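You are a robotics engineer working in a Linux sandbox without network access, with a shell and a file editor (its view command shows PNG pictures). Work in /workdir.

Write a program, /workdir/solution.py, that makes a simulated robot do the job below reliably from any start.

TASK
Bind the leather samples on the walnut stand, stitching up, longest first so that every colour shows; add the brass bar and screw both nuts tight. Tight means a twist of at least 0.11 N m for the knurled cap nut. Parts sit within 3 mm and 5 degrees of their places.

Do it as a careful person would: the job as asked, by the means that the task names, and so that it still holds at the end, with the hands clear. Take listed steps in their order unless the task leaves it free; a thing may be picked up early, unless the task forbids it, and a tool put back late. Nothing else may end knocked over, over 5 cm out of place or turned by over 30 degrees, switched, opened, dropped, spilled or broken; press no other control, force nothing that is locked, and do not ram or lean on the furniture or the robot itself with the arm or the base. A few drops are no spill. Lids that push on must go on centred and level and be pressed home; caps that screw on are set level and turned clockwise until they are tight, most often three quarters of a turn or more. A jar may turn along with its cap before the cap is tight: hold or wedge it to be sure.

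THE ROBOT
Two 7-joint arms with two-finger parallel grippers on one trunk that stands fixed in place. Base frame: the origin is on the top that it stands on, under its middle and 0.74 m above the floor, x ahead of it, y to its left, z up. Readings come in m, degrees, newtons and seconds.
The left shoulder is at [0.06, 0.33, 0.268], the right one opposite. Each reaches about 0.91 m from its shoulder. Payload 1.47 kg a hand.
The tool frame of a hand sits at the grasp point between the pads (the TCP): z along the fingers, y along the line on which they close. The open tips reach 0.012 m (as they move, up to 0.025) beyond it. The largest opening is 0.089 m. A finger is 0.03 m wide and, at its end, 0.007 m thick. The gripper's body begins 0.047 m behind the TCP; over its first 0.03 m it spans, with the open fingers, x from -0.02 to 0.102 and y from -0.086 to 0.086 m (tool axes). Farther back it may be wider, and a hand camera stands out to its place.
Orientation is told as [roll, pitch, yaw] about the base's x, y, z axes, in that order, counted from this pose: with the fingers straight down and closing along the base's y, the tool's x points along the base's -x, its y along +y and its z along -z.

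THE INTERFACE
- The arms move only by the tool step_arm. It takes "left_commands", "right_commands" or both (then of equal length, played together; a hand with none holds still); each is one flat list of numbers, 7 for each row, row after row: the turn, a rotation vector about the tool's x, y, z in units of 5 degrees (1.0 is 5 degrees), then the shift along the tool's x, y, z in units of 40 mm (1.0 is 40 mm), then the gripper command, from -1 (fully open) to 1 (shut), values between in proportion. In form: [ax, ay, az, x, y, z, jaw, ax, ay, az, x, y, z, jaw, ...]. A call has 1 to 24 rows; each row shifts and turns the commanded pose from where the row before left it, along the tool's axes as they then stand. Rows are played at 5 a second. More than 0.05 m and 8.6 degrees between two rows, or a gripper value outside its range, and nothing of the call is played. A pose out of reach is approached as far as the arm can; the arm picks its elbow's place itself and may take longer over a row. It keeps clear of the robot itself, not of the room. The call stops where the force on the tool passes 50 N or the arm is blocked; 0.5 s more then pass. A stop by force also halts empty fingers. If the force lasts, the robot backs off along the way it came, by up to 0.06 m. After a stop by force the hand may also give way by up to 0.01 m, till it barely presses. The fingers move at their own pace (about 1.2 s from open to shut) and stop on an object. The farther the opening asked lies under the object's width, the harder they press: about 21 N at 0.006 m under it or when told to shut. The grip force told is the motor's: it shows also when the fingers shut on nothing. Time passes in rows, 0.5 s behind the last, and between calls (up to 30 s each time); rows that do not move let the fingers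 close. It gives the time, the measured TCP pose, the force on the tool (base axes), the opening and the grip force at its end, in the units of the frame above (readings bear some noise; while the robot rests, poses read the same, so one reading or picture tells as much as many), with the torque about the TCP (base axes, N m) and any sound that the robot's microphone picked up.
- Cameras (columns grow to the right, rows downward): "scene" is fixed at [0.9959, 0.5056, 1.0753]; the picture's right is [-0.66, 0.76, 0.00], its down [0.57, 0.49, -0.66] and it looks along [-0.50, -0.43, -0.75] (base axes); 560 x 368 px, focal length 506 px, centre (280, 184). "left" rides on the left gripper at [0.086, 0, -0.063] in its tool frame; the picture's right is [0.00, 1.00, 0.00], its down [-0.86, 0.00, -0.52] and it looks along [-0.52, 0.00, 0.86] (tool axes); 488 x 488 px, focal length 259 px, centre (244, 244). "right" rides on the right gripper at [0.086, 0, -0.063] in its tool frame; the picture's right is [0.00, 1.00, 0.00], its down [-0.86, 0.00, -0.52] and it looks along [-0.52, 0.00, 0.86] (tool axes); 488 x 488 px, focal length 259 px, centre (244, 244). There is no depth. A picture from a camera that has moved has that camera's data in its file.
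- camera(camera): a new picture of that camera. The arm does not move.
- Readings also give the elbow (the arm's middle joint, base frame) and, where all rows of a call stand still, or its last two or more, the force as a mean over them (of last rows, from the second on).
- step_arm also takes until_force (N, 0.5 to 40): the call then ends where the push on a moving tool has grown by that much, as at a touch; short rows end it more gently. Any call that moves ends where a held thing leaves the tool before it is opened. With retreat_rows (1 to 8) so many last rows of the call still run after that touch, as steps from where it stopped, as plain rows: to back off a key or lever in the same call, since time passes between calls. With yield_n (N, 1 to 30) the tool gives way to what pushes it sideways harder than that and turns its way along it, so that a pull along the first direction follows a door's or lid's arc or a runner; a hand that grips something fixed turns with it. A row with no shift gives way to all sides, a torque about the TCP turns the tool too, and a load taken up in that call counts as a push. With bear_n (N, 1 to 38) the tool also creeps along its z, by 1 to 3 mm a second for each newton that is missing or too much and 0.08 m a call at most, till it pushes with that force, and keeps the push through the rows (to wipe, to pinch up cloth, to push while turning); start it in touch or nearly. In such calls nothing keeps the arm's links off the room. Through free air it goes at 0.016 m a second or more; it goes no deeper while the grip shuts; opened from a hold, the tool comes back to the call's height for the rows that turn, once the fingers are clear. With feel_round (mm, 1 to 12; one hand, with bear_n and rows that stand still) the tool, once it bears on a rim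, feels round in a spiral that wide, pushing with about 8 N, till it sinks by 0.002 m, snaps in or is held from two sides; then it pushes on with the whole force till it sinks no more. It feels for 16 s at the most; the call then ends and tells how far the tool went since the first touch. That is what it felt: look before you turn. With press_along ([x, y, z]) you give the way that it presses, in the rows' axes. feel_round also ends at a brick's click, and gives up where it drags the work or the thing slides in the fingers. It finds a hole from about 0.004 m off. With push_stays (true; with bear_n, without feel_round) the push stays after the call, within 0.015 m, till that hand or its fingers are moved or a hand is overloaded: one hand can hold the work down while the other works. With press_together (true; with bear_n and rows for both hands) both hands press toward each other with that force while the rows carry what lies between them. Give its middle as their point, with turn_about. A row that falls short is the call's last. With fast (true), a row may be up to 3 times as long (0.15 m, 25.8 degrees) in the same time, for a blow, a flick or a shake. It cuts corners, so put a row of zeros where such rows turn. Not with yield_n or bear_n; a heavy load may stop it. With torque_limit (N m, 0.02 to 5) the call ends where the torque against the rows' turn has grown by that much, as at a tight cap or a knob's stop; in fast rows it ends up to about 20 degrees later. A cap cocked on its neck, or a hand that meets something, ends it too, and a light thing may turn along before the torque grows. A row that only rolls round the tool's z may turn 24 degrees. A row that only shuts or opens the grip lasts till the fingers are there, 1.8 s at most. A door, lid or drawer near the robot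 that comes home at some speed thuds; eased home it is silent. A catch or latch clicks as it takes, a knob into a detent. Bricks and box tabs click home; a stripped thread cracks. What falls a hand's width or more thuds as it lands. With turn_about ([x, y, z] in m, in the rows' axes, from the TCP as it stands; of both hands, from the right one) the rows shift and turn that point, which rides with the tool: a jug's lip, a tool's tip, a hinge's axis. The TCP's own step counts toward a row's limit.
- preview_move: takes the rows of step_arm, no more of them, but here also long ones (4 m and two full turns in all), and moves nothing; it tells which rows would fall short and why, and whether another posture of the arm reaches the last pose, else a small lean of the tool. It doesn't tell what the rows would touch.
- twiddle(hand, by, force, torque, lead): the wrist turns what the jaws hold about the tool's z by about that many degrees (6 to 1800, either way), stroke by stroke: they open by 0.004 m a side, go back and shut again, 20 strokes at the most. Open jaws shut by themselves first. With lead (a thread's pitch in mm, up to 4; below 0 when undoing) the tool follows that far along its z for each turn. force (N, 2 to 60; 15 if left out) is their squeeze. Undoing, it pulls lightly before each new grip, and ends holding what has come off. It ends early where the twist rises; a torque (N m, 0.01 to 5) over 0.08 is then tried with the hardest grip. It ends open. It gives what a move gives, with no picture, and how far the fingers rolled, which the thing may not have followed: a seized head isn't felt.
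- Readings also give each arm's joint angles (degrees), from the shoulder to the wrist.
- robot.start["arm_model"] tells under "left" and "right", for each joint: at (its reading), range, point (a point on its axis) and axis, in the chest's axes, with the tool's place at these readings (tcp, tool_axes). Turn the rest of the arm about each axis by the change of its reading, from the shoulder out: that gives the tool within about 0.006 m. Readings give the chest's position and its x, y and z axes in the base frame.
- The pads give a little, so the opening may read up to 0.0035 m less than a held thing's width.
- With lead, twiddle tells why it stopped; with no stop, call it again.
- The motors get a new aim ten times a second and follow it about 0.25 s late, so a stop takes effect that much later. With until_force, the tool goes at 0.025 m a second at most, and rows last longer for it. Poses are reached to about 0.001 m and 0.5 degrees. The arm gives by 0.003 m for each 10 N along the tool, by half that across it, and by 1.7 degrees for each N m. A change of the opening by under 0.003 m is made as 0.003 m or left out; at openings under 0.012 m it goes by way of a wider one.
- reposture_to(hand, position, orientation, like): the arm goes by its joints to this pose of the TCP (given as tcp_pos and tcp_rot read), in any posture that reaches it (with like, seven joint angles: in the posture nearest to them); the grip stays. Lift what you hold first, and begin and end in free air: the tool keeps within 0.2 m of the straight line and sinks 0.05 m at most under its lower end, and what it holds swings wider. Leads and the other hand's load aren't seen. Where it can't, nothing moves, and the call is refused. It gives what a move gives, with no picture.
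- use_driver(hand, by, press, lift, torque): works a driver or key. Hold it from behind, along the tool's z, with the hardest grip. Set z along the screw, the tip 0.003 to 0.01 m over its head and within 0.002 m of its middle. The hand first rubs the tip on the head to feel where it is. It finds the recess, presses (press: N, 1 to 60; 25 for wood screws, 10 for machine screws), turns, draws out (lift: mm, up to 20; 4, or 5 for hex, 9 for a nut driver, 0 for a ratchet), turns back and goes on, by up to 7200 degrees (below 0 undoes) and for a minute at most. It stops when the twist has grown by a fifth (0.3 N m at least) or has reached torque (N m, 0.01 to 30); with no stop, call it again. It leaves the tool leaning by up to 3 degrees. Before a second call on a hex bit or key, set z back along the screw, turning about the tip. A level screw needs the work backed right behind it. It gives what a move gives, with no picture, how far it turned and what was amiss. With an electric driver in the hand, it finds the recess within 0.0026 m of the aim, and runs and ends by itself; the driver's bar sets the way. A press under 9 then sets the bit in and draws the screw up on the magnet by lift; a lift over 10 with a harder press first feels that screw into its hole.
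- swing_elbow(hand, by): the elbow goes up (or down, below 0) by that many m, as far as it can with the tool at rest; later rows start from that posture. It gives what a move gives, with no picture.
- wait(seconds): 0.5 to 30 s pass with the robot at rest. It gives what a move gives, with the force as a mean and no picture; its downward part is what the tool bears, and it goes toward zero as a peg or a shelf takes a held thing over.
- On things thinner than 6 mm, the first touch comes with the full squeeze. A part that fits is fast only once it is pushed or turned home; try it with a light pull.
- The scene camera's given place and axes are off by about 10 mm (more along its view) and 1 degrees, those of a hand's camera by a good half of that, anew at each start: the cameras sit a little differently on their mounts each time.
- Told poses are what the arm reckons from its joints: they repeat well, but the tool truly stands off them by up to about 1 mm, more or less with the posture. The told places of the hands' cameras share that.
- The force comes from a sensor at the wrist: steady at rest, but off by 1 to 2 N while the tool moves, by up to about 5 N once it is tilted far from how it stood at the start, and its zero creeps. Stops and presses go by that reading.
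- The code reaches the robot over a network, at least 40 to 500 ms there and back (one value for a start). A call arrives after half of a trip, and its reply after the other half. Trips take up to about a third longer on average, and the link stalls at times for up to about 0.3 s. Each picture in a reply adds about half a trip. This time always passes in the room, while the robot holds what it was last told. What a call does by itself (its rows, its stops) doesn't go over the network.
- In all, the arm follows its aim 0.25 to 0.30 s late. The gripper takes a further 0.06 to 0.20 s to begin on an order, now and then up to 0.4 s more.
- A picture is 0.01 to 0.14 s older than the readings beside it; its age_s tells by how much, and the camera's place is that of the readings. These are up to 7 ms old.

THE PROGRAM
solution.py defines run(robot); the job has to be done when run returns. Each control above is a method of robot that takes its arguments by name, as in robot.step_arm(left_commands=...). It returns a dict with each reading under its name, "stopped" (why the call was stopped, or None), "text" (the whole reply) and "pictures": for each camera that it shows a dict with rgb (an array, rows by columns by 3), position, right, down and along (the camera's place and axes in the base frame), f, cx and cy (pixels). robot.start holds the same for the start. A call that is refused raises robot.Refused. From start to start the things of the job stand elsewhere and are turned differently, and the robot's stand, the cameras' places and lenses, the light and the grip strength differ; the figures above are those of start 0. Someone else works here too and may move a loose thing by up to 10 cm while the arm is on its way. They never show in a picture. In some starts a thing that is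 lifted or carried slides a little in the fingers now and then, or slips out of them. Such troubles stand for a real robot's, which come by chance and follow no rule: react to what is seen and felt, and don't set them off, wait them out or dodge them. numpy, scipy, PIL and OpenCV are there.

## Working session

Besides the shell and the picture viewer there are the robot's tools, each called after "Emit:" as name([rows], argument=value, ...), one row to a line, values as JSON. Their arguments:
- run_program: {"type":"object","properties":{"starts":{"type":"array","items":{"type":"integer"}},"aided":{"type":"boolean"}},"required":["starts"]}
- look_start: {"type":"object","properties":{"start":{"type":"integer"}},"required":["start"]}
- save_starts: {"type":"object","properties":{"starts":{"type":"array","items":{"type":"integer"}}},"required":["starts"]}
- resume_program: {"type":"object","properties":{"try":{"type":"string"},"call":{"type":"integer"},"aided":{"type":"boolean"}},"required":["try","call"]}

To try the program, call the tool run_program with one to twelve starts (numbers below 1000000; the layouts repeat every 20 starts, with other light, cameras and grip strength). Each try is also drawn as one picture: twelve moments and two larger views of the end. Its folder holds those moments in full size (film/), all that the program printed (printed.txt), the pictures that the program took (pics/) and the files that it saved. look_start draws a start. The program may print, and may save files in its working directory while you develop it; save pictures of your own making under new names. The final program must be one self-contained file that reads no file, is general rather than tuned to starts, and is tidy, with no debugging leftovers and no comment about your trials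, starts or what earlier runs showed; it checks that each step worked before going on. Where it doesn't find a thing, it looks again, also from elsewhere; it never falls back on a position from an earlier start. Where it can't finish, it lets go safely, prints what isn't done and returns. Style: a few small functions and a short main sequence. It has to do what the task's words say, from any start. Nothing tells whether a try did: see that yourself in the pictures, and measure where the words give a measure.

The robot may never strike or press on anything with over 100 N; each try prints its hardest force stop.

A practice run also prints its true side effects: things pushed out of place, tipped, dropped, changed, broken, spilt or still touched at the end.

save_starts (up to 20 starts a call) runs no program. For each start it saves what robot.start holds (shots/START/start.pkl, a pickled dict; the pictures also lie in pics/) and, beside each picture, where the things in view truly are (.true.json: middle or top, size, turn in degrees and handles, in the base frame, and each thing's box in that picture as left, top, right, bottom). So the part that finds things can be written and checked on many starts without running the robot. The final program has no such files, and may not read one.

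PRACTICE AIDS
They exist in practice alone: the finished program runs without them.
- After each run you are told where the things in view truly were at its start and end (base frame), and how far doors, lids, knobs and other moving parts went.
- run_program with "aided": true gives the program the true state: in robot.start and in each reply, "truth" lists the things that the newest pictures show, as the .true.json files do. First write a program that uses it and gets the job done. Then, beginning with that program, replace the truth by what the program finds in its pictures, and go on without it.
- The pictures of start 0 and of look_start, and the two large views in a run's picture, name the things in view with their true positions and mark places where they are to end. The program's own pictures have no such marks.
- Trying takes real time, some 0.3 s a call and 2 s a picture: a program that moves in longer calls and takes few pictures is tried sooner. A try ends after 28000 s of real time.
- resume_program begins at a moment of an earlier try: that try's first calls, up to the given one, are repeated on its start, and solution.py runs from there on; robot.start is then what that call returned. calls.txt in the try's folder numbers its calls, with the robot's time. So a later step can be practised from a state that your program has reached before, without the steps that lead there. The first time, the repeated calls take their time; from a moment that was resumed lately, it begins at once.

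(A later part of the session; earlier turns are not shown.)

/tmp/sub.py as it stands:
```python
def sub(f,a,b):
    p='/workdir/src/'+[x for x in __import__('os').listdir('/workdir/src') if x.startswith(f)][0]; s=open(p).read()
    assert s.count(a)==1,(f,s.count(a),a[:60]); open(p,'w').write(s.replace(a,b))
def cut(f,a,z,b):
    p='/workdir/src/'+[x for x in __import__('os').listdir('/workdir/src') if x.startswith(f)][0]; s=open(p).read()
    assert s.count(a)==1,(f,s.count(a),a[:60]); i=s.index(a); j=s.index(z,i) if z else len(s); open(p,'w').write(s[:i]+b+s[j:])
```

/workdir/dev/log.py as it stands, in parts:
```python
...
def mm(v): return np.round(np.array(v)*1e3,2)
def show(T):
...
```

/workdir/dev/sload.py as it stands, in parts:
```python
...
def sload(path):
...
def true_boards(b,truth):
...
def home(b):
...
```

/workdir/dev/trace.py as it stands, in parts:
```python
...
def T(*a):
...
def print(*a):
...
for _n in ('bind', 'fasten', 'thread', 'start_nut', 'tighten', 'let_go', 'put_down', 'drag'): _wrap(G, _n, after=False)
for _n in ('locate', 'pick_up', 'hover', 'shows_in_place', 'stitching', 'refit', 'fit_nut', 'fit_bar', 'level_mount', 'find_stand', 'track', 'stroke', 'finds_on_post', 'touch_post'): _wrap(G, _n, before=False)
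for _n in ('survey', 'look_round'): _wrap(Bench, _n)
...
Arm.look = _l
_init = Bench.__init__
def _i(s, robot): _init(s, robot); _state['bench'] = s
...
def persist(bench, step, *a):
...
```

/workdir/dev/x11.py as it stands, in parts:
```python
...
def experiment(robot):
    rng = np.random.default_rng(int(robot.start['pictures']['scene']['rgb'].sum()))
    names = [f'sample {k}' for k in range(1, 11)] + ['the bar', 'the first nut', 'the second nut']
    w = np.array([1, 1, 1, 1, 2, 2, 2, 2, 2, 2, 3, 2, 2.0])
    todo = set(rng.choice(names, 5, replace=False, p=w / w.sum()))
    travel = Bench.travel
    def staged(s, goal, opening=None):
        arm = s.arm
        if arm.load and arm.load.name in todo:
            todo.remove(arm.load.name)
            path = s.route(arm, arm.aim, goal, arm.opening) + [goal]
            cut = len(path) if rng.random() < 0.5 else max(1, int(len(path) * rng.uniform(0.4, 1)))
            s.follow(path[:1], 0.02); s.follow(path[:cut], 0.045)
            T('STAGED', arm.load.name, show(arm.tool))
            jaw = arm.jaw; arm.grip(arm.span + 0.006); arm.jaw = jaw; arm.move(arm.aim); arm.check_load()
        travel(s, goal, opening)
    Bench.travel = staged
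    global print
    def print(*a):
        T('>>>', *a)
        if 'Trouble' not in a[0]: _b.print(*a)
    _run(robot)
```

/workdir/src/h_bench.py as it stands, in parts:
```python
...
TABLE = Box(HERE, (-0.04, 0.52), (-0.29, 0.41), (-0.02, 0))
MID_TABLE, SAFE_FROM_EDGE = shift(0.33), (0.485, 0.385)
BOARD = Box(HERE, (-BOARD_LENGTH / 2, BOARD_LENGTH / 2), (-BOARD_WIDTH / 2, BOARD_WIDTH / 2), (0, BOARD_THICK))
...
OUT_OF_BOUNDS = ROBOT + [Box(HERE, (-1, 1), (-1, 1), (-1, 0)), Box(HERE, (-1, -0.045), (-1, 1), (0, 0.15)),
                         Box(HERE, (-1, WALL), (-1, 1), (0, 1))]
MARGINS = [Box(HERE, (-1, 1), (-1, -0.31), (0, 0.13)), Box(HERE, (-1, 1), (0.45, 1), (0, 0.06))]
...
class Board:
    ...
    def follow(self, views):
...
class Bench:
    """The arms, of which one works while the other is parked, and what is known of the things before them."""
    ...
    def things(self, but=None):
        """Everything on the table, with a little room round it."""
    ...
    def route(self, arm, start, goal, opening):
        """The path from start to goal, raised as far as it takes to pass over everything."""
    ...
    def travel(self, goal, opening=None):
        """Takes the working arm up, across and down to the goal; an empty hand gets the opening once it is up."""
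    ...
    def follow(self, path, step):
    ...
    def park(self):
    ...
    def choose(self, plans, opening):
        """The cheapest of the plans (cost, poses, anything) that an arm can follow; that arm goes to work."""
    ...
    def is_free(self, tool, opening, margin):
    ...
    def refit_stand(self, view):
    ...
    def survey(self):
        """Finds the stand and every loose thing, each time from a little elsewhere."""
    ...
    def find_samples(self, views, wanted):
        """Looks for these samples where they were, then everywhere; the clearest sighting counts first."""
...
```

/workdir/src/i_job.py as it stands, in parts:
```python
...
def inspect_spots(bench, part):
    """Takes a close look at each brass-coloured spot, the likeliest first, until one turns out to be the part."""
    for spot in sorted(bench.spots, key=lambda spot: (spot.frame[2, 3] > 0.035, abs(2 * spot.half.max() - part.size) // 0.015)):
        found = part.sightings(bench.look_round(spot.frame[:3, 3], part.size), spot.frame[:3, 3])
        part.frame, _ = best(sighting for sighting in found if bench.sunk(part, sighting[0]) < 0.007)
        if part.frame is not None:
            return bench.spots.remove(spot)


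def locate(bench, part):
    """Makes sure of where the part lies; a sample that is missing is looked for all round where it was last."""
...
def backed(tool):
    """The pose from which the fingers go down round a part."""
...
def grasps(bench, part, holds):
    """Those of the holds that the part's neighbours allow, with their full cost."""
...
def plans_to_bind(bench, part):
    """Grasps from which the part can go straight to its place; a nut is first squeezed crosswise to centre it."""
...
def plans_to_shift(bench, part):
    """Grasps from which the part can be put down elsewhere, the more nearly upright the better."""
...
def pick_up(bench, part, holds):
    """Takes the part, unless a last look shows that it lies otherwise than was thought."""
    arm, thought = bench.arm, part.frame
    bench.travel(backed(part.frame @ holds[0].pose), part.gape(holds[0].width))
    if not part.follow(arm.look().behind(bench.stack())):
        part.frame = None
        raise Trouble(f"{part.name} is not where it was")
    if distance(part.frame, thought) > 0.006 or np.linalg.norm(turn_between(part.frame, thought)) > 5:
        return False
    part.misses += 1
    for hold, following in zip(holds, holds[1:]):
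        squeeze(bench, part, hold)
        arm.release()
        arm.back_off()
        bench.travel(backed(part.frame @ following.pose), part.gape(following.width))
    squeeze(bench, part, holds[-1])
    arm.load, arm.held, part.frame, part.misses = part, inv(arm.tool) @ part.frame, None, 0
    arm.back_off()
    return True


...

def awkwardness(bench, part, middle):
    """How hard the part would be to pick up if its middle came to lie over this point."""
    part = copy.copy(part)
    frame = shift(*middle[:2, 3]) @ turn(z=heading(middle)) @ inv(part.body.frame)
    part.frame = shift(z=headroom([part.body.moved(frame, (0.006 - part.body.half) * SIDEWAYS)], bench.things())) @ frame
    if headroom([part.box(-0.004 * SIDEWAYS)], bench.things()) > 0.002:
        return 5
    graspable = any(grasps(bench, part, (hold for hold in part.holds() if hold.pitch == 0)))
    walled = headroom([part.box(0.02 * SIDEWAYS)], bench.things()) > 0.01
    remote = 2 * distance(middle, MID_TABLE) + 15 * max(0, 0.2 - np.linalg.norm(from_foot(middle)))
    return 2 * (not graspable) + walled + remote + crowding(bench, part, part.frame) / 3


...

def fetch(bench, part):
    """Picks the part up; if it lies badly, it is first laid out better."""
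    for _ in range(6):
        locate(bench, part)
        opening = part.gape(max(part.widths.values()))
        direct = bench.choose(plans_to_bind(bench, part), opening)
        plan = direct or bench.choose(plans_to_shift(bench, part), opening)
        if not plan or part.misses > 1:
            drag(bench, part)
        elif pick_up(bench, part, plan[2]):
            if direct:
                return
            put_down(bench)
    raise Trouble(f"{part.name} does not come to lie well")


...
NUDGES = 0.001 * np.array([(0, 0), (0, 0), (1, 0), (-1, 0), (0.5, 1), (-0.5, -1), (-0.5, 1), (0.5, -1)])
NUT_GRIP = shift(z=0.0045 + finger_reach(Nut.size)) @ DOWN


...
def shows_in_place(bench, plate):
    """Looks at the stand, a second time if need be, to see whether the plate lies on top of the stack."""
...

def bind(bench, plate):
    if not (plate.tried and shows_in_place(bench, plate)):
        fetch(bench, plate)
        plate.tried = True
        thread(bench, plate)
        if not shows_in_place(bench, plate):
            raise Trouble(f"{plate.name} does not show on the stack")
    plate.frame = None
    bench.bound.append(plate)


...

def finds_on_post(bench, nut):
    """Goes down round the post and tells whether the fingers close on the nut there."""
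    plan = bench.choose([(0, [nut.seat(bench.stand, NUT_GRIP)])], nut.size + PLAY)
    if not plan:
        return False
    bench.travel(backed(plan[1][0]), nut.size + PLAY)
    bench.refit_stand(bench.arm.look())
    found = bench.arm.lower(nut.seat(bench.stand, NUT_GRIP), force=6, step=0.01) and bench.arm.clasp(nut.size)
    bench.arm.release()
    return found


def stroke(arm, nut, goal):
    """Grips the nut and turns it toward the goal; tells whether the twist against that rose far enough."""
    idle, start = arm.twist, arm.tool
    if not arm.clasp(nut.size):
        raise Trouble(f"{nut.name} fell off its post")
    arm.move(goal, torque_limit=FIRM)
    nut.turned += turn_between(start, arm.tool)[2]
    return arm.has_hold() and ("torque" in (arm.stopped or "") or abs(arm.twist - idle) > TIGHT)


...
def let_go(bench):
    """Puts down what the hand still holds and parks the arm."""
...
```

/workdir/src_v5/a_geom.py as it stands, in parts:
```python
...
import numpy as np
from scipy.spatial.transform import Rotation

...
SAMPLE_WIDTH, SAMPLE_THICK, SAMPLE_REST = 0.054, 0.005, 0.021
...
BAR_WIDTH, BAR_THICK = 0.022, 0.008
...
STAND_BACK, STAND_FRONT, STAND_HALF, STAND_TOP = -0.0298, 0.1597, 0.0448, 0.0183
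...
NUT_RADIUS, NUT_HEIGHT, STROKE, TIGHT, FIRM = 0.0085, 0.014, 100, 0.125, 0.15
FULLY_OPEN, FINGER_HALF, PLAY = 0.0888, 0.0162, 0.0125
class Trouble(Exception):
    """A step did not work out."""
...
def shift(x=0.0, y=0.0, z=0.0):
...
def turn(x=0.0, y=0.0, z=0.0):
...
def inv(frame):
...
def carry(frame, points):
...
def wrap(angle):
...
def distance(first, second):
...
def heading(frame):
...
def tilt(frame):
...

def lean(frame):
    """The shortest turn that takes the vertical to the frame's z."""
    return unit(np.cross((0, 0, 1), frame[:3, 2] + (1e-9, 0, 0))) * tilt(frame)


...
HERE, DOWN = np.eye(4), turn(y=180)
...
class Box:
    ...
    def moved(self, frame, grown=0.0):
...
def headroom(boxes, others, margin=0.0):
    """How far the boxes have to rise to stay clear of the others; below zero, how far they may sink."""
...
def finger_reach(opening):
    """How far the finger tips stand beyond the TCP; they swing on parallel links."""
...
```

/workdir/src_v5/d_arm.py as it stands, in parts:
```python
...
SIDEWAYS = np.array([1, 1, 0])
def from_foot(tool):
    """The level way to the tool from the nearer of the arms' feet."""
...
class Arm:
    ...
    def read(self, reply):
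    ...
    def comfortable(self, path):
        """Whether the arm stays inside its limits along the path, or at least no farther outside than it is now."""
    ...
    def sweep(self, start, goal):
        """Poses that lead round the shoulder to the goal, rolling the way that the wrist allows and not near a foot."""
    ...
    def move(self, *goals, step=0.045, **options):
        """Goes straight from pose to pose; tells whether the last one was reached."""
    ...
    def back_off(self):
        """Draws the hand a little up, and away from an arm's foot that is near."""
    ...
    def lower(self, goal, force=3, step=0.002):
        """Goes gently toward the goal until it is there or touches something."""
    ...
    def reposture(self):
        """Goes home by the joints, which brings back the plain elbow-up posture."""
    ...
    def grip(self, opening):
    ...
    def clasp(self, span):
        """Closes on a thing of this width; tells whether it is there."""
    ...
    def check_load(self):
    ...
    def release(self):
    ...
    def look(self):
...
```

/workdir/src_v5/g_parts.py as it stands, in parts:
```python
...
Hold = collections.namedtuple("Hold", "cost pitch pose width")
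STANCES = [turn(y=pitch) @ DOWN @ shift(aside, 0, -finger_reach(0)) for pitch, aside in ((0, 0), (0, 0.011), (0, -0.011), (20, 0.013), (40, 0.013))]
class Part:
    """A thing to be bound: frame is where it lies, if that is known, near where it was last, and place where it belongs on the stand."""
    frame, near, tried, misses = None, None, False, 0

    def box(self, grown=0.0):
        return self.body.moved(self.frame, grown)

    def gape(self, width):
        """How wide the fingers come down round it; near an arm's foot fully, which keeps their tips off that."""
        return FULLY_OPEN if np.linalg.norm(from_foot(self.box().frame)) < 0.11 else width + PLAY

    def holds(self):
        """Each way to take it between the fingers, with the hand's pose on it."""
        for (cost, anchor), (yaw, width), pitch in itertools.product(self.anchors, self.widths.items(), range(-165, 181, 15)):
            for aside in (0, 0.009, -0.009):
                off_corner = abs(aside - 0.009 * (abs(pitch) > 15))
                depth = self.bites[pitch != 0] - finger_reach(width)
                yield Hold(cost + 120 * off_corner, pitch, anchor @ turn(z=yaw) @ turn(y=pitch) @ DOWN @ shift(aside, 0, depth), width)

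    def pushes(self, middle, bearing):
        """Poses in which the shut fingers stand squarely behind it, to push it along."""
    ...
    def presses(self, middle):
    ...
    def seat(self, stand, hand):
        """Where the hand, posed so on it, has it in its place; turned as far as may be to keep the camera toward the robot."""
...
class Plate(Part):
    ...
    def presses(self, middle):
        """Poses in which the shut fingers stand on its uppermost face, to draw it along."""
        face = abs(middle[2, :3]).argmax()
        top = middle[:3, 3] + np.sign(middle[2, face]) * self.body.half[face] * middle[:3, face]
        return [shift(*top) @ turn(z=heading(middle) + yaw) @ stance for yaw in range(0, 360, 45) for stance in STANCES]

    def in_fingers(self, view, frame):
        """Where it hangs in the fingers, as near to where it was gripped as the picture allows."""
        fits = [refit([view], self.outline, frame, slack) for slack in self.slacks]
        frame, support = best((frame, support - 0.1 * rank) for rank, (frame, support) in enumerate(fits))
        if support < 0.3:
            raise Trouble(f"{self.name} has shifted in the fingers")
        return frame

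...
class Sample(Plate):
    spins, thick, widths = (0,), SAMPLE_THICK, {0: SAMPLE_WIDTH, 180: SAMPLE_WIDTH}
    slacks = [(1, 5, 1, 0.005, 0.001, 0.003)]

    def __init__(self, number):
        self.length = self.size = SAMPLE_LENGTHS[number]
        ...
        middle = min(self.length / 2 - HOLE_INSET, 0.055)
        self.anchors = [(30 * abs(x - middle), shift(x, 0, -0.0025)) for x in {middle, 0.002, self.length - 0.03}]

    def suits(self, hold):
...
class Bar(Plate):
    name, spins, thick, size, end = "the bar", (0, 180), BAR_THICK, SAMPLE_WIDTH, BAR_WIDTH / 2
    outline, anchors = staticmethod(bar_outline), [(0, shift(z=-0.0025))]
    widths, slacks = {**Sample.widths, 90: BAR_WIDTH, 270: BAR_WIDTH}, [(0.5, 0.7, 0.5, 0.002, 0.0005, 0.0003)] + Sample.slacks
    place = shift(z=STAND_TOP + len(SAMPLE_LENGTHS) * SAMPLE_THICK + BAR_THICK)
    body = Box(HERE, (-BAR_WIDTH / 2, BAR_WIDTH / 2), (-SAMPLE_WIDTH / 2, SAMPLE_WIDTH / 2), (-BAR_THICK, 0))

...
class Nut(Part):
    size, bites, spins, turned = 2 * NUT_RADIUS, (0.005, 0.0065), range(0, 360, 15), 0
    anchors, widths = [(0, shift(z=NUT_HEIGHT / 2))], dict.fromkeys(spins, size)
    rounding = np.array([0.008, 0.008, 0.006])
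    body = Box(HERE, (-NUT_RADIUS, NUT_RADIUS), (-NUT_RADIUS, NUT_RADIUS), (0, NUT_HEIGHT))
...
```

```bash
cd /workdir; cat > /tmp/ed.py <<'E'
exec(open('/tmp/sub.py').read())
# grips
sub('g_','''        for (cost, anchor), (yaw, width), pitch in itertools.product(self.anchors, self.widths.items(), range(-165, 181, 15)):
            for aside in (0, 0.009, -0.009):
                off_corner = abs(aside - 0.009 * (abs(pitch) > 15))
                depth = self.bites[pitch != 0] - finger_reach(width)
                yield Hold(cost + 120 * off_corner, pitch, anchor @ turn(z=yaw) @ turn(y=pitch) @ DOWN @ shift(aside, 0, depth), width)
''','''        for (cost, anchor, width), pitch, aside in itertools.product(self.anchors, range(-165, 181, 15), (0, 0.009, -0.009)):
            off_corner = abs(aside - 0.009 * (abs(pitch) > 15))
            depth = self.bites[pitch != 0] - finger_reach(width)
            yield Hold(cost + 120 * off_corner, pitch, anchor @ turn(y=pitch) @ DOWN @ shift(aside, 0, depth), width)
''')
sub('g_','''    spins, thick, widths = (0,), SAMPLE_THICK, {0: SAMPLE_WIDTH, 180: SAMPLE_WIDTH}
    slacks = [(1, 5, 1, 0.005, 0.001, 0.003)]
''','''    spins, thick, slacks = (0,), SAMPLE_THICK, [(1, 5, 1, 0.005, 0.001, 0.003)]
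''')
sub('g_','''        self.anchors = [(30 * abs(x - middle), shift(x, 0, -0.0025)) for x in {middle, 0.002, self.length - 0.03}]
''','''        self.anchors = [(30 * abs(x - middle), shift(x, 0, -0.0025) @ turn(z=yaw), SAMPLE_WIDTH)
                        for x in {middle, 0.002, self.length - 0.03} for yaw in (0, 180)]
        if self.length + PLAY < FULLY_OPEN:
            self.anchors += [(0.3 + 30 * abs(y), shift(middle, y, -0.0025) @ turn(z=yaw), self.length)
                             for y in (0, -0.014, 0.014) for yaw in (90, 270)]
''')
sub('g_','''    outline, anchors = staticmethod(bar_outline), [(0, shift(z=-0.0025))]
    widths, slacks = {**Sample.widths, 90: BAR_WIDTH, 270: BAR_WIDTH}, [(0.5, 0.7, 0.5, 0.002, 0.0005, 0.0003)] + Sample.slacks
''','''    outline, slacks = staticmethod(bar_outline), [(0.5, 0.7, 0.5, 0.002, 0.0005, 0.0003)] + Sample.slacks
    anchors = [(0, shift(z=-0.0025) @ turn(z=yaw), BAR_WIDTH if yaw % 180 else SAMPLE_WIDTH) for yaw in (0, 180, 90, 270)]
''')
sub('g_','''    anchors, widths = [(0, shift(z=NUT_HEIGHT / 2))], dict.fromkeys(spins, size)
''','''    anchors = [(0, shift(z=NUT_HEIGHT / 2) @ turn(z=yaw), 2 * NUT_RADIUS) for yaw in spins]
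''')
sub('i_','part.gape(max(part.widths.values()))','part.gape(max(width for _, _, width in part.anchors))')
sub('h_','(0.485, 0.385)','(0.465, 0.375)')
cut('i_','def awkwardness(','def fetch(','''def settled(part, middle, things):
    """How the part would come to lie with its middle over this point: as low as the things there let it."""
    frame = shift(*middle[:2, 3]) @ turn(z=heading(middle))
    for axis in np.eye(3)[np.argsort(-part.body.half[:2])]:
        frame = min((frame @ turn(*slant * axis) for slant in sorted(range(-36, 37, 4), key=abs)),
                    key=lambda frame: headroom([Box(frame, *np.c_[-part.body.half, part.body.half])], things))
    frame = frame @ inv(part.body.frame)
    return shift(z=headroom([part.body.moved(frame)], things)) @ frame


def awkwardness(bench, part, middle):
    """How hard the part would be to pick up, with some room to spare, if its middle came to lie over this point."""
    part = copy.copy(part)
    part.frame = settled(part, middle, [box.moved(HERE, -0.0025 * SIDEWAYS) for box in bench.things()])
    roomy = (hold._replace(width=hold.width + 0.008) for hold in part.holds() if hold.pitch == 0)
    choices = len(list(itertools.islice(grasps(bench, part, roomy), 6)))
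    remote = 2 * distance(middle, MID_TABLE) + 15 * max(0, 0.2 - np.linalg.norm(from_foot(middle)))
    return 3 / (1 + choices) + remote + (tilt(part.frame) > 2) / 4


def slides(bench, part, middle, bearing):
    """For each pose in which the fingers can slide the part this way: the best way's cost, its ends and whether they bear on the part."""
    def depth(way):
        return headroom([part.body.moved(way @ middle @ inv(part.body.frame), -0.003 * SIDEWAYS)], obstacles)

    obstacles, along = bench.things() + OUT_OF_BOUNDS + MARGINS, turn(z=bearing)[:2, 0]
    slope = np.degrees(np.arccos(abs(middle[2, :3]).max()))
    starts = [(slope / 25, tool, True) for tool in part.presses(middle)] + [(0.8, tool, False) for tool in part.pushes(middle, bearing)]
    free, wedged, found = range(len(starts)), max(0, depth(HERE)), {}
    for reach in np.arange(0, 0.2, 0.01):
        way = shift(*reach * along)
        free = [k for k in free if bench.is_free(way @ starts[k][1], 0, 0)]
        if not free or depth(way) > wedged + 0.002 or ((way @ middle)[:2, 3] > np.maximum(SAFE_FROM_EDGE, middle[:2, 3])).any():
            break
        if reach:
            end = awkwardness(bench, part, way @ middle) + 4 * abs(reach - 0.02), reach
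            found.update({k: min(end, found.get(k, end)) for k in free})
    for k, (awkward, reach) in found.items():
        cost, tool, bearing_on = starts[k]
        yield awkward + cost + tilt(tool @ DOWN) / 80, [tool, shift(*reach * along) @ tool], bearing_on


def drag(bench, part):
    """Slides a part that the fingers cannot get round to where they can, bearing on it or pushing it, and looks for it anew."""
    middle, part.frame, part.misses = part.box().frame, None, 0
    plan = bench.choose([way for bearing in range(0, 360, 15) for way in slides(bench, part, middle, heading(middle) + bearing)], 0.001)
    if not plan:
        raise Trouble(f"{part.name} is out of reach")
    arm, (_, (start, end), bearing_on) = bench.arm, plan
    bench.travel(shift(z=0.025) @ start, 0.001)
    arm.lower(shift(z=-0.005 * bearing_on) @ start, step=0.005)
    options = {"bear_n": 4, "press_along": (-start[2, :3]).tolist()} if bearing_on else {"until_force": 6}
    arm.move(shift(*(end - start)[:3, 3]) @ arm.aim, step=0.005, **options)
    part.near, bench.doubt = middle[:3, 3] + (end - start)[:3, 3], min(bench.doubt + 0.25, 1.5)
    arm.back_off()
    bench.park()
    bench.survey()


''')
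E
python /tmp/ed.py; cat > /tmp/c4.py <<'E'
exec(open('/workdir/dev/sload.py').read())
def ok(b,P,opening,n=4):
    out=[]
    for p in sorted(P,key=lambda p:p[0]):
        for a in b.arms:
            legs=list(zip([a.aim,*p[1]],p[1]))
            if a.comfortable([t for l in legs for t in a.sweep(*l)]) and a.comfortable(sum([b.route(a,s_,g,opening)+[g] for s_,g in legs],[])): out.append((p,a.side)); break
        if len(out)>=n: break
    return out
sh=lambda T:re.sub(r'\.\d','',show(T))
for key in sys.argv[1:]:
    f=glob.glob(f'/tmp/sd/*{key}*')[0]; b,views,truth,D=sload(f); true_boards(b,truth); home(b)
    s=b.samples[len(b.bound)]; s.frame=None; b.find_samples(views,b.samples[len(b.bound):] if D['kind']=='survey' else [s])
    if s.frame is None: print(key,'not seen'); continue
    locate(b,s); P=plans_to_shift(b,s); Dr=plans_to_bind(b,s); print(key,s.name,sh(s.box().frame),'stand',sh(b.stand),'direct',len(Dr),'shift',len(P))
    G=ok(b,Dr,0.067,1) or ok(b,P,0.0888,1)
    for p,side in G: print('   %.2f'%p[0],side,sh(p[1][0]),p[2][0].width,p[2][0].pitch)
    if G: continue
    m=s.box().frame; s.frame=None; t=time.time(); P=[w for be in range(0,360,15) for w in slides(b,s,m,heading(m)+be)]; print('   drag',len(P),'%.0f s'%(time.time()-t))
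    for p,side in ok(b,P,0.001,2): d=(p[1][1]-p[1][0])[:3,3]; print('   %.2f'%p[0],side,sh(p[1][0]),mm(d)[:2].astype(int),p[2],'->',sh(settled(s,shift(*d)@m,[x.moved(HERE,-0.0025*SIDEWAYS) for x in b.things()])@s.body.frame))
E
export OMP_NUM_THREADS=1; python /tmp/c4.py 038_start60_0250 60_0458 61_0634 64_0314 66_0399 66_0541 > /tmp/o0 2>&1 & python /tmp/c4.py 69_0117 69_0385 72_0147 73_0330 73_0578 64_1571 >/tmp/o1 2>&1; wait; cat /tmp/o0 /tmp/o1; ls /tmp/sd | grep -E "66_|73_0[1-6]|61_" | paste -sd' '
```

```text
038_start60_0250 sample 5 [294 -3 14 | 26 0 3] stand [228 53 0 | 0 -0 3] direct 0 shift 0
   drag 139 6 s
   2.04 left [228 -17 41 | 180 0 93] [159   8] False -> [454 5 2 | 0 -0 3]
   2.04 right [228 -17 41 | 180 0 -87] [159   8] False -> [454 5 2 | 0 -0 3]
60_0458 sample 8 [300 -33 11 | -18 0 -4] stand [228 54 0 | 0 -0 3] direct 0 shift 53
   1.01 left [300 -40 29 | -179 -11 85] 0.07499999999999998 30
61_0634 sample 9 [347 -2 13 | 23 -0 2] stand [245 61 -0 | 0 -0 0] direct 0 shift 61
   0.45 left [347 -9 29 | -180 -6 -87] 0.06399999999999999 30
64_0314 sample 5 [222 -36 8 | -12 0 1] stand [166 43 0 | 0 -0 2] direct 0 shift 0
   drag 575 7 s
   3.94 left [222 -35 35 | 180 0 -178] [19  5] True -> [241 -30 8 | -12 -0 1]
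   3.94 left [211 -36 35 | 180 0 -178] [19  5] True -> [241 -30 8 | -12 -0 1]
66_0399 sample 7 [235 132 20 | 0 -0 -20] stand [165 67 0 | 0 0 -0] direct 0 shift 2
   drag 529 28 s
   0.78 right [235 132 47 | 180 0 159] [ 7 18] True -> [242 151 18 | 0 -0 -20]
   0.78 right [224 136 47 | 180 0 159] [ 7 18] True -> [242 151 18 | 0 -0 -20]
Traceback (most recent call last):
  File "/tmp/c4.py", line 12, in <module>
    f=glob.glob(f'/tmp/sd/*{key}*')[0]; b,views,truth,D=sload(f); true_boards(b,truth); home(b)
      ~~~~~~~~~~~~~~~~~~~~~~~~~~~~~^^^
IndexError: list index out of range
69_0117 sample 1 [333 104 17 | -26 -0 0] stand [247 45 0 | 0 -0 1] direct 0 shift 0
   drag 243 9 s
   4.26 left [422 104 44 | 180 0 -90] [-20   0] False -> [313 104 15 | -28 -0 0]
   4.26 left [422 93 44 | 180 0 -90] [-20   0] False -> [313 104 15 | -28 -0 0]
69_0385 sample 6 [335 -12 20 | 6 -0 1] stand [247 45 0 | 0 -0 1] direct 0 shift 0
   drag 698 32 s
   0.93 left [335 -12 47 | 180 0 -178] [-11 -48] True -> [324 -60 18 | 0 -0 1]
   0.93 left [324 -12 47 | 180 0 -178] [-11 -48] True -> [324 -60 18 | 0 -0 1]
72_0147 sample 2 [293 -13 14 | 28 0 0] stand [249 44 -0 | 0 -0 0] direct 0 shift 0
   drag 79 5 s
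   4.10 left [210 -25 41 | 180 0 90] [20  0] False -> [313 -13 14 | 24 -0 0]
   4.10 right [210 -25 41 | 180 0 -89] [20  0] False -> [313 -13 14 | 24 -0 0]
73_0330 sample 4 [266 124 20 | -4 -0 -2] stand [255 67 0 | 0 0 -3] direct 0 shift 0
   drag 234 17 s
   1.00 right [266 124 47 | 180 0 -137] [-6 29] True -> [259 153 18 | 0 -0 -2]
   1.00 left [274 131 47 | 180 0 -137] [-6 29] True -> [259 153 18 | 0 -0 -2]
73_0578 sample 7 [352 108 24 | -46 -3 0] stand [255 67 -0 | 0 0 -3] direct 0 shift 0
   drag 224 15 s
   1.70 left [409 109 51 | 180 0 -89] [-20   0] False -> [332 108 36 | -36 3 -2]
   1.70 left [409 120 51 | 180 0 -89] [-20   0] False -> [332 108 36 | -36 3 -2]
64_1571 sample 5 [202 -63 9 | -14 0 2] stand [166 43 0 | 0 -0 2] direct 0 shift 0
   drag 545 14 s
   3.85 left [202 -62 36 | 180 0 -177] [20 22] True -> [222 -41 2 | 0 -0 2]
   3.85 left [191 -63 36 | 180 0 -177] [20 22] True -> [222 -41 2 | 0 -0 2]
039_start61_0176_survey.pkl 039_start61_0237_survey.pkl 039_start61_0378_survey.pkl 039_start61_0469_survey.pkl 039_start61_0582_round.pkl 039_start61_0634_survey.pkl 039_start61_0687_survey.pkl 039_start61_0730_survey.pkl 039_start64_0366_survey.pkl 039_start64_0666_survey.pkl 039_start66_0307_survey.pkl 039_start66_0399_survey.pkl 039_start66_0455_survey.pkl 039_start66_0542_survey.pkl 039_start66_0603_survey.pkl 039_start66_0653_survey.pkl 039_start66_0704_survey.pkl 039_start66_0754_survey.pkl 039_start73_0118_survey.pkl 039_start73_0284_survey.pkl 039_start73_0330_round.pkl 039_start73_0373_survey.pkl 039_start73_0489_survey.pkl 039_start73_0578_survey.pkl 039_start73_0630_survey.pkl 039_start73_0671_survey.pkl
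```

```bash
cd /workdir; cat > /tmp/ed.py <<'E'
exec(open('/tmp/sub.py').read())
sub('a_','from scipy.spatial','from scipy.optimize import minimize\nfrom scipy.spatial')
sub('h_','(0.465, 0.375)','(0.475, 0.375)')
cut('i_','def settled(','def fetch(','''def settled(box, things):
    """The box as it comes to lie on the things, its middle as low as they let it."""
    def slanted(slant):
        return box.moved(shift(*box.frame[:3, 3]) @ turn(*slant) @ shift(*-box.frame[:3, 3]))

    lowest_lie = minimize(lambda slant: headroom([slanted(slant)], things), (0, 0), method="Nelder-Mead",
                          options={"initial_simplex": [(0, 0), (5, 2), (-2, 5)], "xatol": 0.5})
    return slanted(lowest_lie.x).moved(shift(z=lowest_lie.fun))


def course(bench, part, middle, bearing):
    """The poses that the part's middle takes, step by step, when it is slid this way until something stops it."""
    things, step = bench.things() + OUT_OF_BOUNDS + MARGINS, 0.005 * turn(z=bearing)[:2, 0]
    box = settled(part.body.moved(middle @ inv(part.body.frame), -0.003 * SIDEWAYS), things)
    for _ in range(40):
        yield box.frame
        face = box.frame[:3, abs(box.frame[2, :3]).argmax()]
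        box = box.moved(shift(*step, max(0, -step @ face[:2] / face[2])))
        if headroom([box], things) > 0.0015 or (box.frame[:2, 3] > np.maximum(SAFE_FROM_EDGE, middle[:2, 3] + 1e-4)).any():
            return
        box = settled(box, things)


def awkwardness(bench, part, middle):
    """How hard the part would be to pick up, with some room to spare, if its middle came to lie so."""
    part = copy.copy(part)
    part.frame = middle @ inv(part.body.frame)
    roomy = (hold._replace(width=hold.width + 0.008) for hold in part.holds() if hold.pitch == 0)
    choices = len(list(itertools.islice(grasps(bench, part, roomy), 6)))
    remote = 2 * distance(middle, MID_TABLE) + 15 * max(0, 0.2 - np.linalg.norm(from_foot(middle)))
    return (3 + 60 * middle[2, 3]) / (1 + choices) + remote + slope(middle) / 60


def slides(bench, part, middle, bearing):
    """The ways to slide the part in this direction: their cost, the fingers' first and last pose, their path and whether they bear down."""
    starts = [(slope(middle) / 25, tool, True) for tool in part.presses(middle)] + [(0.8, tool, False) for tool in part.pushes(middle, bearing)]
    frames, free, found = [], range(len(starts)), {}
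    for frame in course(bench, part, middle, bearing):
        frames.append(frame)
        ways = [shift(*(frame - frames[0])[:3, 3]) for frame in frames]
        climb, level = max(way[2, 3] for way in ways), shift(*ways[-1][:2, 3])
        if len(ways) % 2:
            free = [k for k in free if (starts[k][2] or climb < 0.0015) and bench.is_free((ways[-1] if starts[k][2] else level) @ starts[k][1], 0, 0)]
        if not free:
            break
        if len(ways) % 2 and len(ways) > 1:
            cost = awkwardness(bench, part, frame) + 4 * abs(distance(level, HERE) - 0.02) + 60 * climb
            found.update({k: (cost, ways if starts[k][2] else [HERE, level]) for k in free if k not in found or cost < found[k][0]})
    for k, (cost, ways) in found.items():
        extra, tool, bears = starts[k]
        yield cost + extra + tilt(tool @ DOWN) / 80, [tool, ways[-1] @ tool], ways, bears


def drag(bench, part):
    """Slides a part that the fingers cannot get round to where they can, bearing on it or pushing it, and looks for it anew."""
    middle, part.frame, part.misses = part.box().frame, None, 0
    walls = [bench.stand] + [board.frame for board in bench.boards]
    bearings = [*heading(middle) + np.arange(0, 360, 15), *(heading(wall) + back for wall in walls for back in (0, 180))]
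    plan = bench.choose([way for bearing in bearings for way in slides(bench, part, middle, bearing)], 0.001)
    if not plan:
        raise Trouble(f"{part.name} is out of reach")
    arm, (_, (start, _), ways, bears) = bench.arm, plan
    bench.travel(shift(z=0.025) @ start, 0.001)
    arm.lower(shift(z=-0.005 * bears) @ start, step=0.005)
    options = {"bear_n": 4, "press_along": (-start[2, :3]).tolist()} if bears else {"until_force": 6}
    arm.move(*(way @ arm.aim for way in ways[1:]), step=0.004, **options)
    part.near, bench.doubt = (ways[-1] @ middle)[:3, 3], min(bench.doubt + 0.25, 1.5)
    arm.back_off()
    bench.park()
    bench.survey()


''')
sub('a_','''def lean(frame):''','''def slope(frame):
    """The tilt of the uppermost face of a box in this frame."""
    return np.degrees(np.arccos(min(abs(frame[2, :3]).max(), 1)))


def lean(frame):''')
E
python /tmp/ed.py; grep -n "slope" src/*.py | grep -v i_job | cut -c1-150
cat > /tmp/ed.py <<'E'
s=open('/tmp/c4.py').read()
i=s.index("    m=s.box().frame; s.frame=None")
s=s[:i]+'''    m=s.box().frame; s.frame=None; t=time.time(); P=[w for be in [*heading(m)+np.arange(0,360,15),*(heading(w)+k for w in [b.stand]+[x.frame for x in b.boards] for k in (0,180))] for w in slides(b,s,m,be)]; print('   drag',len(P),'%.0f s'%(time.time()-t))
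    seen=set()
    for p,side in ok(b,P,0.001,40):
        d=mm(p[2][-1][:3,3]).astype(int); key=(tuple(d),p[3])
        if key not in seen and len(seen)<3: seen.add(key); print('   %.2f'%p[0],side,sh(p[1][0]),d,'press' if p[3] else 'push')
'''
open('/tmp/c4.py','w').write(s)
E
python /tmp/ed.py
export OMP_NUM_THREADS=1; python /tmp/c4.py 038_start60_0250 64_0314 66_0399 73_0578 64_1571 > /tmp/o0 2>&1 & python /tmp/c4.py 69_0117 69_0385 72_0147 73_0330  >/tmp/o1 2>&1; wait; cat /tmp/o0 /tmp/o1
```

```text
src/a_geom.py:83:def slope(frame):
src/a_geom.py:132:    apart, slope = axes @ (frames[:, 0] - frames[:, 1])[:, :3, 3:], axes[..., 2:] + 1e-12
src/a_geom.py:134:    enter, leave = np.sort([(-reach - apart) / slope, (reach - apart) / slope], axis=0)
src/c_view.py:56:    def slopes(self, pixels, normals, reach):
src/c_view.py:70:    steps, slopes = view.slopes(pixels, normals, reach)
src/c_view.py:71:    peak = 1 + (slopes * np.exp(-0.4 * (steps / reach) ** 2))[:, 1:-1].argmax(1)
src/c_view.py:72:    before, at, after = (slopes[np.arange(len(peak)), peak + k] for k in (-1, 0, 1))
src/e_find.py:7:    slope = np.linalg.norm(np.gradient(2 * shades - 1.4 * shades.mean(2, keepdims=True), axis=(0, 1)), axis=(0, 3))
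src/e_find.py:10:        _, seeds = cv2.connectedComponents((slope < limit).astype(np.uint8), connectivity=4)
038_start60_0250 sample 5 [294 -3 14 | 26 0 3] stand [228 53 0 | 0 -0 3] direct 0 shift 0
   drag 534 14 s
   2.00 left [228 -18 41 | 180 0 93] [149   9   0] push
   2.00 left [228 -17 41 | 180 0 93] [149   7   0] push
   2.00 left [227 -15 41 | 180 0 91] [149   2   0] push
64_0314 sample 5 [222 -36 8 | -12 0 1] stand [166 43 0 | 0 -0 2] direct 0 shift 0
   drag 971 22 s
   2.00 left [222 -35 35 | 180 0 -178] [ 20 -34   9] press
   2.02 left [222 -35 35 | 180 0 -178] [ 11 -38   9] press
   2.03 left [222 -35 35 | 180 0 -178] [  1 -39   9] press
66_0399 sample 7 [235 132 20 | 0 -0 -20] stand [165 67 0 | 0 0 -0] direct 0 shift 2
   drag 817 30 s
   0.94 right [235 132 47 | 180 0 159] [ 7 18 -1] press
   0.96 right [235 132 47 | 180 0 159] [ 1 19 -1] press
73_0578 sample 7 [352 108 24 | -46 -3 0] stand [255 67 -0 | 0 0 -3] direct 0 shift 0
   drag 88 6 s
   2.01 left [297 110 51 | 180 0 88] [119  -4   0] push
   2.89 left [362 90 68 | 180 0 -179] [109  -7 -19] press
   2.96 left [362 90 68 | 180 0 -179] [119  -4 -19] press
64_1571 sample 5 [202 -63 9 | -14 0 2] stand [166 43 0 | 0 -0 2] direct 0 shift 0
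   drag 1075 29 s
   2.07 left [202 -62 36 | 180 0 -177] [  9 -28   9] press
   2.07 left [202 -62 36 | 180 0 -177] [ 29 -26   9] press
   2.09 left [202 -62 36 | 180 0 -177] [  1 -29   9] press
69_0117 sample 1 [333 104 17 | -26 -0 0] stand [247 45 0 | 0 -0 1] direct 0 shift 0
   drag 798 26 s
   2.20 left [333 105 44 | 180 0 -180] [  5 -19   5] press
   2.20 left [333 105 44 | 180 0 -180] [  0 -20   5] press
69_0385 sample 6 [335 -12 20 | 6 -0 1] stand [247 45 0 | 0 -0 1] direct 0 shift 0
   drag 679 22 s
   1.36 left [335 -12 47 | 180 0 -178] [119   4 -14] press
   1.46 left [335 -12 47 | 180 0 -178] [119   2 -14] press
72_0147 sample 2 [293 -13 14 | 28 0 0] stand [249 44 -0 | 0 -0 0] direct 0 shift 0
   drag 489 16 s
   2.34 left [210 -25 41 | 180 0 90] [170   1   0] push
   2.35 left [210 -24 41 | 180 0 90] [170   0   0] push
   2.35 left [210 -25 41 | 180 0 90] [169   1   0] push
73_0330 sample 4 [266 124 20 | -4 -0 -2] stand [255 67 0 | 0 0 -3] direct 0 shift 0
   drag 343 18 s
   1.16 right [266 124 47 | 180 0 -137] [-13  26  -1] press
   1.16 right [266 124 47 | 180 0 -137] [-6 29 -1] press
   1.22 right [266 124 47 | 180 0 -137] [-26  29  -1] press
```

```bash
cd /workdir; cat > /tmp/ed.py <<'E'
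exec(open('/tmp/sub.py').read())
cut('g_','''        """Poses in which the shut fingers stand on its uppermost face''','''    def in_fingers''','''        """Poses in which the shut fingers stand on its uppermost face, toward the lower edge, to draw it along."""
        upward = abs(middle[2, :3])
        top = carry(middle, np.where(upward == upward.max(), 1, -0.45 * (upward > 0.1)) * np.sign(middle[2, :3]) * self.body.half)
        return [shift(*top) @ turn(z=heading(middle) + yaw) @ stance for yaw in range(0, 360, 45) for stance in STANCES]

''')
sub('a_','def slope(frame):','def incline(frame):')
sub('i_','slope(middle) / 60','incline(middle) / 60')
sub('i_','slope(middle) / 25','incline(middle) / 25')
sub('g_','frame, near, tried, misses = None, None, False, 0','frame, near, tried, misses, slid = None, None, False, 0, ()')
sub('i_','''        yield cost + extra + tilt(tool @ DOWN) / 80,''','''        yield cost + extra + again + tilt(tool @ DOWN) / 80,''')
sub('i_','''    for k, (cost, ways) in found.items():
''','''    again = sum(max(0, 1.5 - abs(wrap(bearing - earlier)) / 40) for earlier in part.slid)
    for k, (cost, ways) in found.items():
''')
sub('i_','''    part.near, bench.doubt = (ways[-1] @ middle)[:3, 3], min(bench.doubt + 0.25, 1.5)
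''','''    part.near = (ways[-1] @ middle)[:3, 3]
    part.slid += (np.degrees(np.arctan2(*ways[-1][1::-1, 3])),)
''')
sub('i_','''    arm.load, arm.held, part.frame, part.misses = part, inv(arm.tool) @ part.frame, None, 0
''','''    arm.load, arm.held = part, inv(arm.tool) @ part.frame
    part.frame, part.misses, part.slid = None, 0, ()
''')
E
python /tmp/ed.py; for f in runs/0[23]*/trace.txt; do grep -B4 "shows_in_place -> .* the bar" $f | grep -E "refit|shows_in" | tail -20 | awk -v f=${f:5:11} '/refit/{s=$NF} /shows_in/{print f, s, $(NF>8?7:NF-2)}' ; done | sed 's/_start/:/' | paste -sd' ' | fold -w 220; sed -n 1,45p src/f_brass.py
```

```text
021:10 0.679) -> 021:11 0.717) -> 021:12 0.804) -> 021:14 0.848) -> 021:15 0.750) -> 021:16 0.783) -> 021:17 0.920) -> 021:19 0.260) -> 021:19 0.783) -> 021:3/ 0.614) -> 021:8/ 0.798) -> 029:40 0.739) -> 029:41 0.773) ->
 029:42 0.710) -> 029:43 0.682) -> 029:44 0.727) -> 029:45 0.612) -> 029:46 0.636) -> 029:47 0.460) -> 029:51 0.659) -> 029:53 0.889) -> 029:55 0.750) -> 029:58 0.655) -> 033:10 0.609) -> 033:16 0.723) -> 033:41 0.720) T
rue 033:44 0.632) -> 033:45 0.731) -> 033:5/ 0.977) -> 035:11 0.674) -> 035:17 0.733) -> 035:19 0.695) -> 035:3/ 0.750) -> 035:42 0.568) -> 035:46 0.385) -> 035:46 0.689) -> 035:47 0.242) -> 035:47 0.538) -> 035:58 0.727
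) -> 038:68 0.717) -> 039:61 0.353) False 039:61 0.636) False 039:61 0.402) False 039:61 0.728) True 039:66 0.311) True 039:75 0.591) True
# ---------------------------------------------------------------- finding brass

COMPASS = arc((0, 0, 0), 1, 0, 352.5, 48)[:, :2]
NUT_POINTS = np.vstack([arc((0, 0, z - NUT_HEIGHT / 2), radius, 0, 345, 24)[:, :3] for radius, z in
                        ((0.0088, 0), (0.0086, 0.011), (0.008, 0.012), (0.004, 0.0135), (0, NUT_HEIGHT))])
NUT_TURNS = np.array([turn(z=yaw) @ turn(y=tip) for tip in range(0, 181, 15) for yaw in range(0, 360, 10) if tip % 180 or not yaw])


def brass_blobs(view):
    """The convex outlines of a picture's brass-coloured areas."""
    red, green, blue = view.image.transpose(2, 0, 1) + 4
    mask = (blue / np.percentile(blue / green, 85) < 0.56 * green) & (red > 0.95 * green) & (red < 2 * green)
    mask = cv2.morphologyEx(mask.astype(np.uint8), cv2.MORPH_OPEN, np.ones((3, 3)))
    mask = cv2.morphologyEx(mask, cv2.MORPH_CLOSE, np.ones((5, 5)))
    contours, _ = cv2.findContours(mask, cv2.RETR_EXTERNAL, cv2.CHAIN_APPROX_NONE)
    return [cv2.convexHull(contour)[:, 0].astype(float) for contour in contours if len(contour) > 20]


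def box_round(view, blob, z):
    """An upright box round the thing that shows as this blob and has its middle at this height."""
    middle, size, angle = cv2.minAreaRect(view.on_level(blob, z)[:, :2].astype(np.float32))
    (width, length), angle = sorted(size), angle + 90 * (size[0] < size[1])
    return Box(shift(*middle, z) @ turn(z=angle), (-length / 2, length / 2), (-width / 2, width / 2), (-0.009, 0.009))


def boxes_near(view, point, within):
    """The boxes round the blobs that lie near the point, the nearest first."""
    boxes = [box_round(view, blob, point[2]) for blob in brass_blobs(view)]
    boxes = [box for box in boxes if distance(box.frame, shift(*point)) < within and box.half[1] > 0.003]
    return sorted(boxes, key=lambda box: distance(box.frame, shift(*point)))


def brass_spots(views, ground, known):
    """Boxes round whatever is of brass, lies on the ground and is not one of the known things."""
    found, spots = [], []
    for view in views:
        eye = view.camera[:3, 3]
        for blob in brass_blobs(view):
            ray = view.on_level(np.tile((blob.min(0) + blob.max(0)) / 2, (101, 1)), np.linspace(0.1, 0, 101)[:, None])
            landed = np.any([box.hides(eye, ray, 0) | box.hides(eye, ray - (0, 0, 0.007), 0) for box in ground], 0)
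            point = ray[landed.argmax()]
            if landed.any() and not any(box.hides(eye, point, 0.003) for box in known):
                cut_off = abs(blob - view.centre).max() > view.centre[0] - 2
                found.append((cut_off - unit(eye - point)[2], box_round(view, blob, point[2])))
    for _, box in sorted(found, key=lambda item: item[0]):
```

```bash
cd /workdir; cat > /tmp/ed.py <<'E'
exec(open('/tmp/sub.py').read())
cut('i_','def finds_on_post(','def stroke(','')
sub('i_','''def bind(bench, plate):
    if not (plate.tried and shows_in_place(bench, plate)):''','''def feels_in_place(bench, part):
    """Goes down round the place of the bar or of a nut and tells whether the fingers close on it there."""
    plan = bench.choose([(0, [part.seat(bench.stand, part.grip)])], part.across + PLAY)
    if not plan:
        return False
    bench.travel(backed(plan[1][0]), part.across + PLAY)
    bench.refit_stand(bench.arm.look())
    found = bench.arm.lower(part.seat(bench.stand, part.grip), force=6, step=0.01) and bench.arm.clasp(part.across)
    bench.arm.release()
    return found


def bind(bench, plate):
    if not (plate.tried and shows_in_place(bench, plate) and (plate is not bench.bar or feels_in_place(bench, plate))):''')
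sub('i_','finds_on_post(bench, nut)','feels_in_place(bench, nut)')
sub('i_','''NUT_GRIP = shift(z=0.0045 + finger_reach(Nut.size)) @ DOWN
''','')
sub('i_','nut.seat(bench.stand, NUT_GRIP)','nut.seat(bench.stand, nut.grip)')
sub('g_','''    place = shift(z=STAND_TOP + len(SAMPLE''','''    across, grip = BAR_WIDTH, shift(z=finger_reach(BAR_WIDTH) - 0.005) @ turn(z=90) @ DOWN
    place = shift(z=STAND_TOP + len(SAMPLE''')
sub('g_','''    rounding = np.array([0.008''','''    across, grip = size, shift(z=finger_reach(size) + 0.0045) @ DOWN
    rounding = np.array([0.008''')
E
python /tmp/ed.py; sed -i "s/'finds_on_post'/'feels_in_place'/" dev/trace.py; grep -n "NUT_GRIP" src/* dev/x1[01].py; python dev/hist.py 039_start61 bar 814 1200 'locate|>>>|choose|spot|fit_bar|pick_up|put_down|look_round \.' | cut -c1-130 | head -60
```

```text
814 >>> Trouble: the bar slipped out of the fingers.
828 TRUE [([281, 62, 72], -90.0, 0)]
852 spot box [326 51 55 | 0 -0 110][6.35 5.01 9.  ]
852 spot box [301 61 65 | 0 -0 91][24.83  4.77  9.  ]
852 spot box [280 62 75 | 0 -0 89][26.21 10.65  9.  ]
852 spot box [161 309 14 | 0 -0 144][12.37  8.49  9.  ]
852 spot box [114 223 6 | 0 -0 11][10.56  8.02  9.  ]
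853 choose 2 -> left 0.00 [326 62 115 | 180 -0 -179]
859 choose 2 -> left 0.00 [326 62 135 | 180 -0 -179]
863 look_round . [0.162 0.309 0.014] 0.054
864 choose 93 -> left 2.20 [232 258 81 | 180 -20 -150]
879 choose 35 -> right 1.60 [227 336 37 | 180 -20 150]
886 fit_bar -> [0]
886 look_round . [0.114 0.224 0.006] 0.054
888 choose 91 -> right 2.13 [203 263 57 | 180 -40 150]
895 choose 49 -> right 2.20 [150 144 73 | 180 -20 180]
899 fit_bar -> [0]
899 look_round . [0.301 0.061 0.065] 0.054
900 choose 256 -> right 4.32 [326 61 113 | 180 0 180]
906 choose 138 -> right 4.32 [301 35 113 | 180 0 90]
911 fit_bar -> best ([286 64 61 | -11 0 -179], 0.900)
911 locate the bar @[280 62 76 | -0 0 -179]
911 choose 0 -> right NONE
911 choose 0 -> right NONE
911 choose 0 -> right NONE
911 >>> Trouble: the bar is out of reach.
950 spot box [326 44 55 | 0 -0 94][12.74  4.51  9.  ]
950 spot box [301 61 65 | 0 -0 91][25.    4.64  9.  ]
950 spot box [281 62 75 | 0 -0 89][26.71 10.87  9.  ]
950 spot box [162 309 14 | 0 -0 143][12   8.73  9.  ]
950 spot box [114 224 6 | 0 -0 165][10.88  7.13  9.  ]
951 choose 2 -> left 0.00 [186 60 115 | -180 0 0]
963 choose 2 -> left 0.00 [186 60 135 | -180 0 0]
967 look_round . [0.162 0.309 0.014] 0.054
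968 choose 93 -> left 2.13 [241 251 65 | 180 -40 90]
999 choose 26 -> right 1.60 [205 252 37 | 180 -20 180]
1005 fit_bar -> [0]
1005 look_round . [0.115 0.224 0.006] 0.054
1007 choose 90 -> right 2.13 [124 127 57 | 180 -40 150]
1017 choose 35 -> right 2.20 [201 232 73 | 180 -20 120]
1021 fit_bar -> [0]
1021 look_round . [0.302 0.062 0.065] 0.054
1022 choose 256 -> right 4.32 [301 35 113 | 180 0 90]
1028 choose 133 -> right 4.32 [327 61 113 | 180 0 180]
1033 fit_bar -> best ([280 61 75 | -0 0 -180], 0.811)
1033 locate the bar @[280 61 76 | -0 0 -180]
1033 choose 0 -> right NONE
1033 choose 0 -> right NONE
1033 choose 0 -> right NONE
1033 >>> Trouble: the bar is out of reach.
1071 spot box [327 39 55 | 0 -0 87][10.96  4.42  9.  ]
1071 spot box [326 67 55 | 0 -0 82][12.14  4.42  9.  ]
1071 spot box [301 64 65 | 0 -0 91][23.69  4.85  9.  ]
1071 spot box [281 62 75 | 0 -0 89][27.41 11.03  9.  ]
1071 spot box [161 309 14 | 0 -0 139][12.48  8.96  9.  ]
1071 spot box [115 224 6 | 0 -0 156][11.07  7.43  9.  ]
1072 choose 2 -> left 0.00 [186 60 115 | -180 0 0]
1083 choose 2 -> left 0.00 [326 62 135 | 180 -0 -179]
1088 look_round . [0.162 0.309 0.014] 0.054
1089 choose 93 -> left 2.13 [240 366 65 | 180 -40 -90]
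```

```bash
cd /workdir; cat > /tmp/ed.py <<'E'
exec(open('/tmp/sub.py').read())
sub('i_','''            return bench.spots.remove(spot)''','''            return bench.spots.remove(min(bench.spots, key=lambda other: distance(other.frame, part.box().frame)))''')
E
python /tmp/ed.py; sed -n 45,52p src/f_brass.py
cat > dev/x12.py <<'E'
LIMIT = 2000
def experiment(robot):
    rng = np.random.default_rng(int(robot.start['pictures']['scene']['rgb'].sum()))
    w = np.array([1, 1, 1.5, 1.5, 2, 2, 2, 1, 0.5])
    numbers = rng.choice(9, 4, replace=False, p=w / w.sum())
    todo = {f'sample {k + 1}' for k in numbers}
    travel = Bench.travel
    def staged(s, goal, opening=None):
        arm = s.arm
        if arm.load and arm.load.name in todo and goal[2, 3] > 0.1:
            todo.remove(arm.load.name)
            path = s.route(arm, arm.aim, goal, arm.opening) + [goal]
            want = rng.uniform(0.035, 0.085)
            cut = 1 + int(np.argmin([abs(abs((inv(s.stand) @ t)[1, 3]) - want) for t in path]))
            s.follow(path[:1], 0.02); s.follow(path[:cut], 0.045)
            T('STAGED', arm.load.name, show(arm.tool))
            jaw = arm.jaw; arm.grip(arm.span + 0.006); arm.jaw = jaw; arm.move(arm.aim); arm.check_load()
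        travel(s, goal, opening)
    Bench.travel = staged
    init = Bench.__init__
    def short(s, robot):
        init(s, robot); s.parts = Short(s.parts); s.parts.last = max(numbers) + 1
    global print
    def print(*a):
        T('>>>', *a)
        if 'Trouble' not in a[0]: _b.print(*a)
    bench = Bench(robot)
    try:
        for arm in bench.arms[::-1]: arm.reposture()
        for part in bench.parts[:max(numbers) + 1]: persist(bench, bind, part)
        print('staged test passed', sorted(numbers + 1))
    except Trouble: print('Not done:', part.name)
    with contextlib.suppress(Trouble): let_go(bench)
E
python - <<'E'
s=open('/workdir/dev/x12.py').read()
i=s.index("    init = Bench.__init__"); j=s.index("    global print")
open('/workdir/dev/x12.py','w').write(s[:i]+s[j:])
E
```

```text
    for _, box in sorted(found, key=lambda item: item[0]):
        if box.half[1] > 0.004 and box.half[0] < 0.04 and not any(headroom([box], [spot]) > 0 for spot in spots):
            spots.append(box)
    return spots


def nut_silhouettes(view, middle, turns):
    """For each turn of a nut near the middle: how well it matches the picture, and at which pixel."""
```

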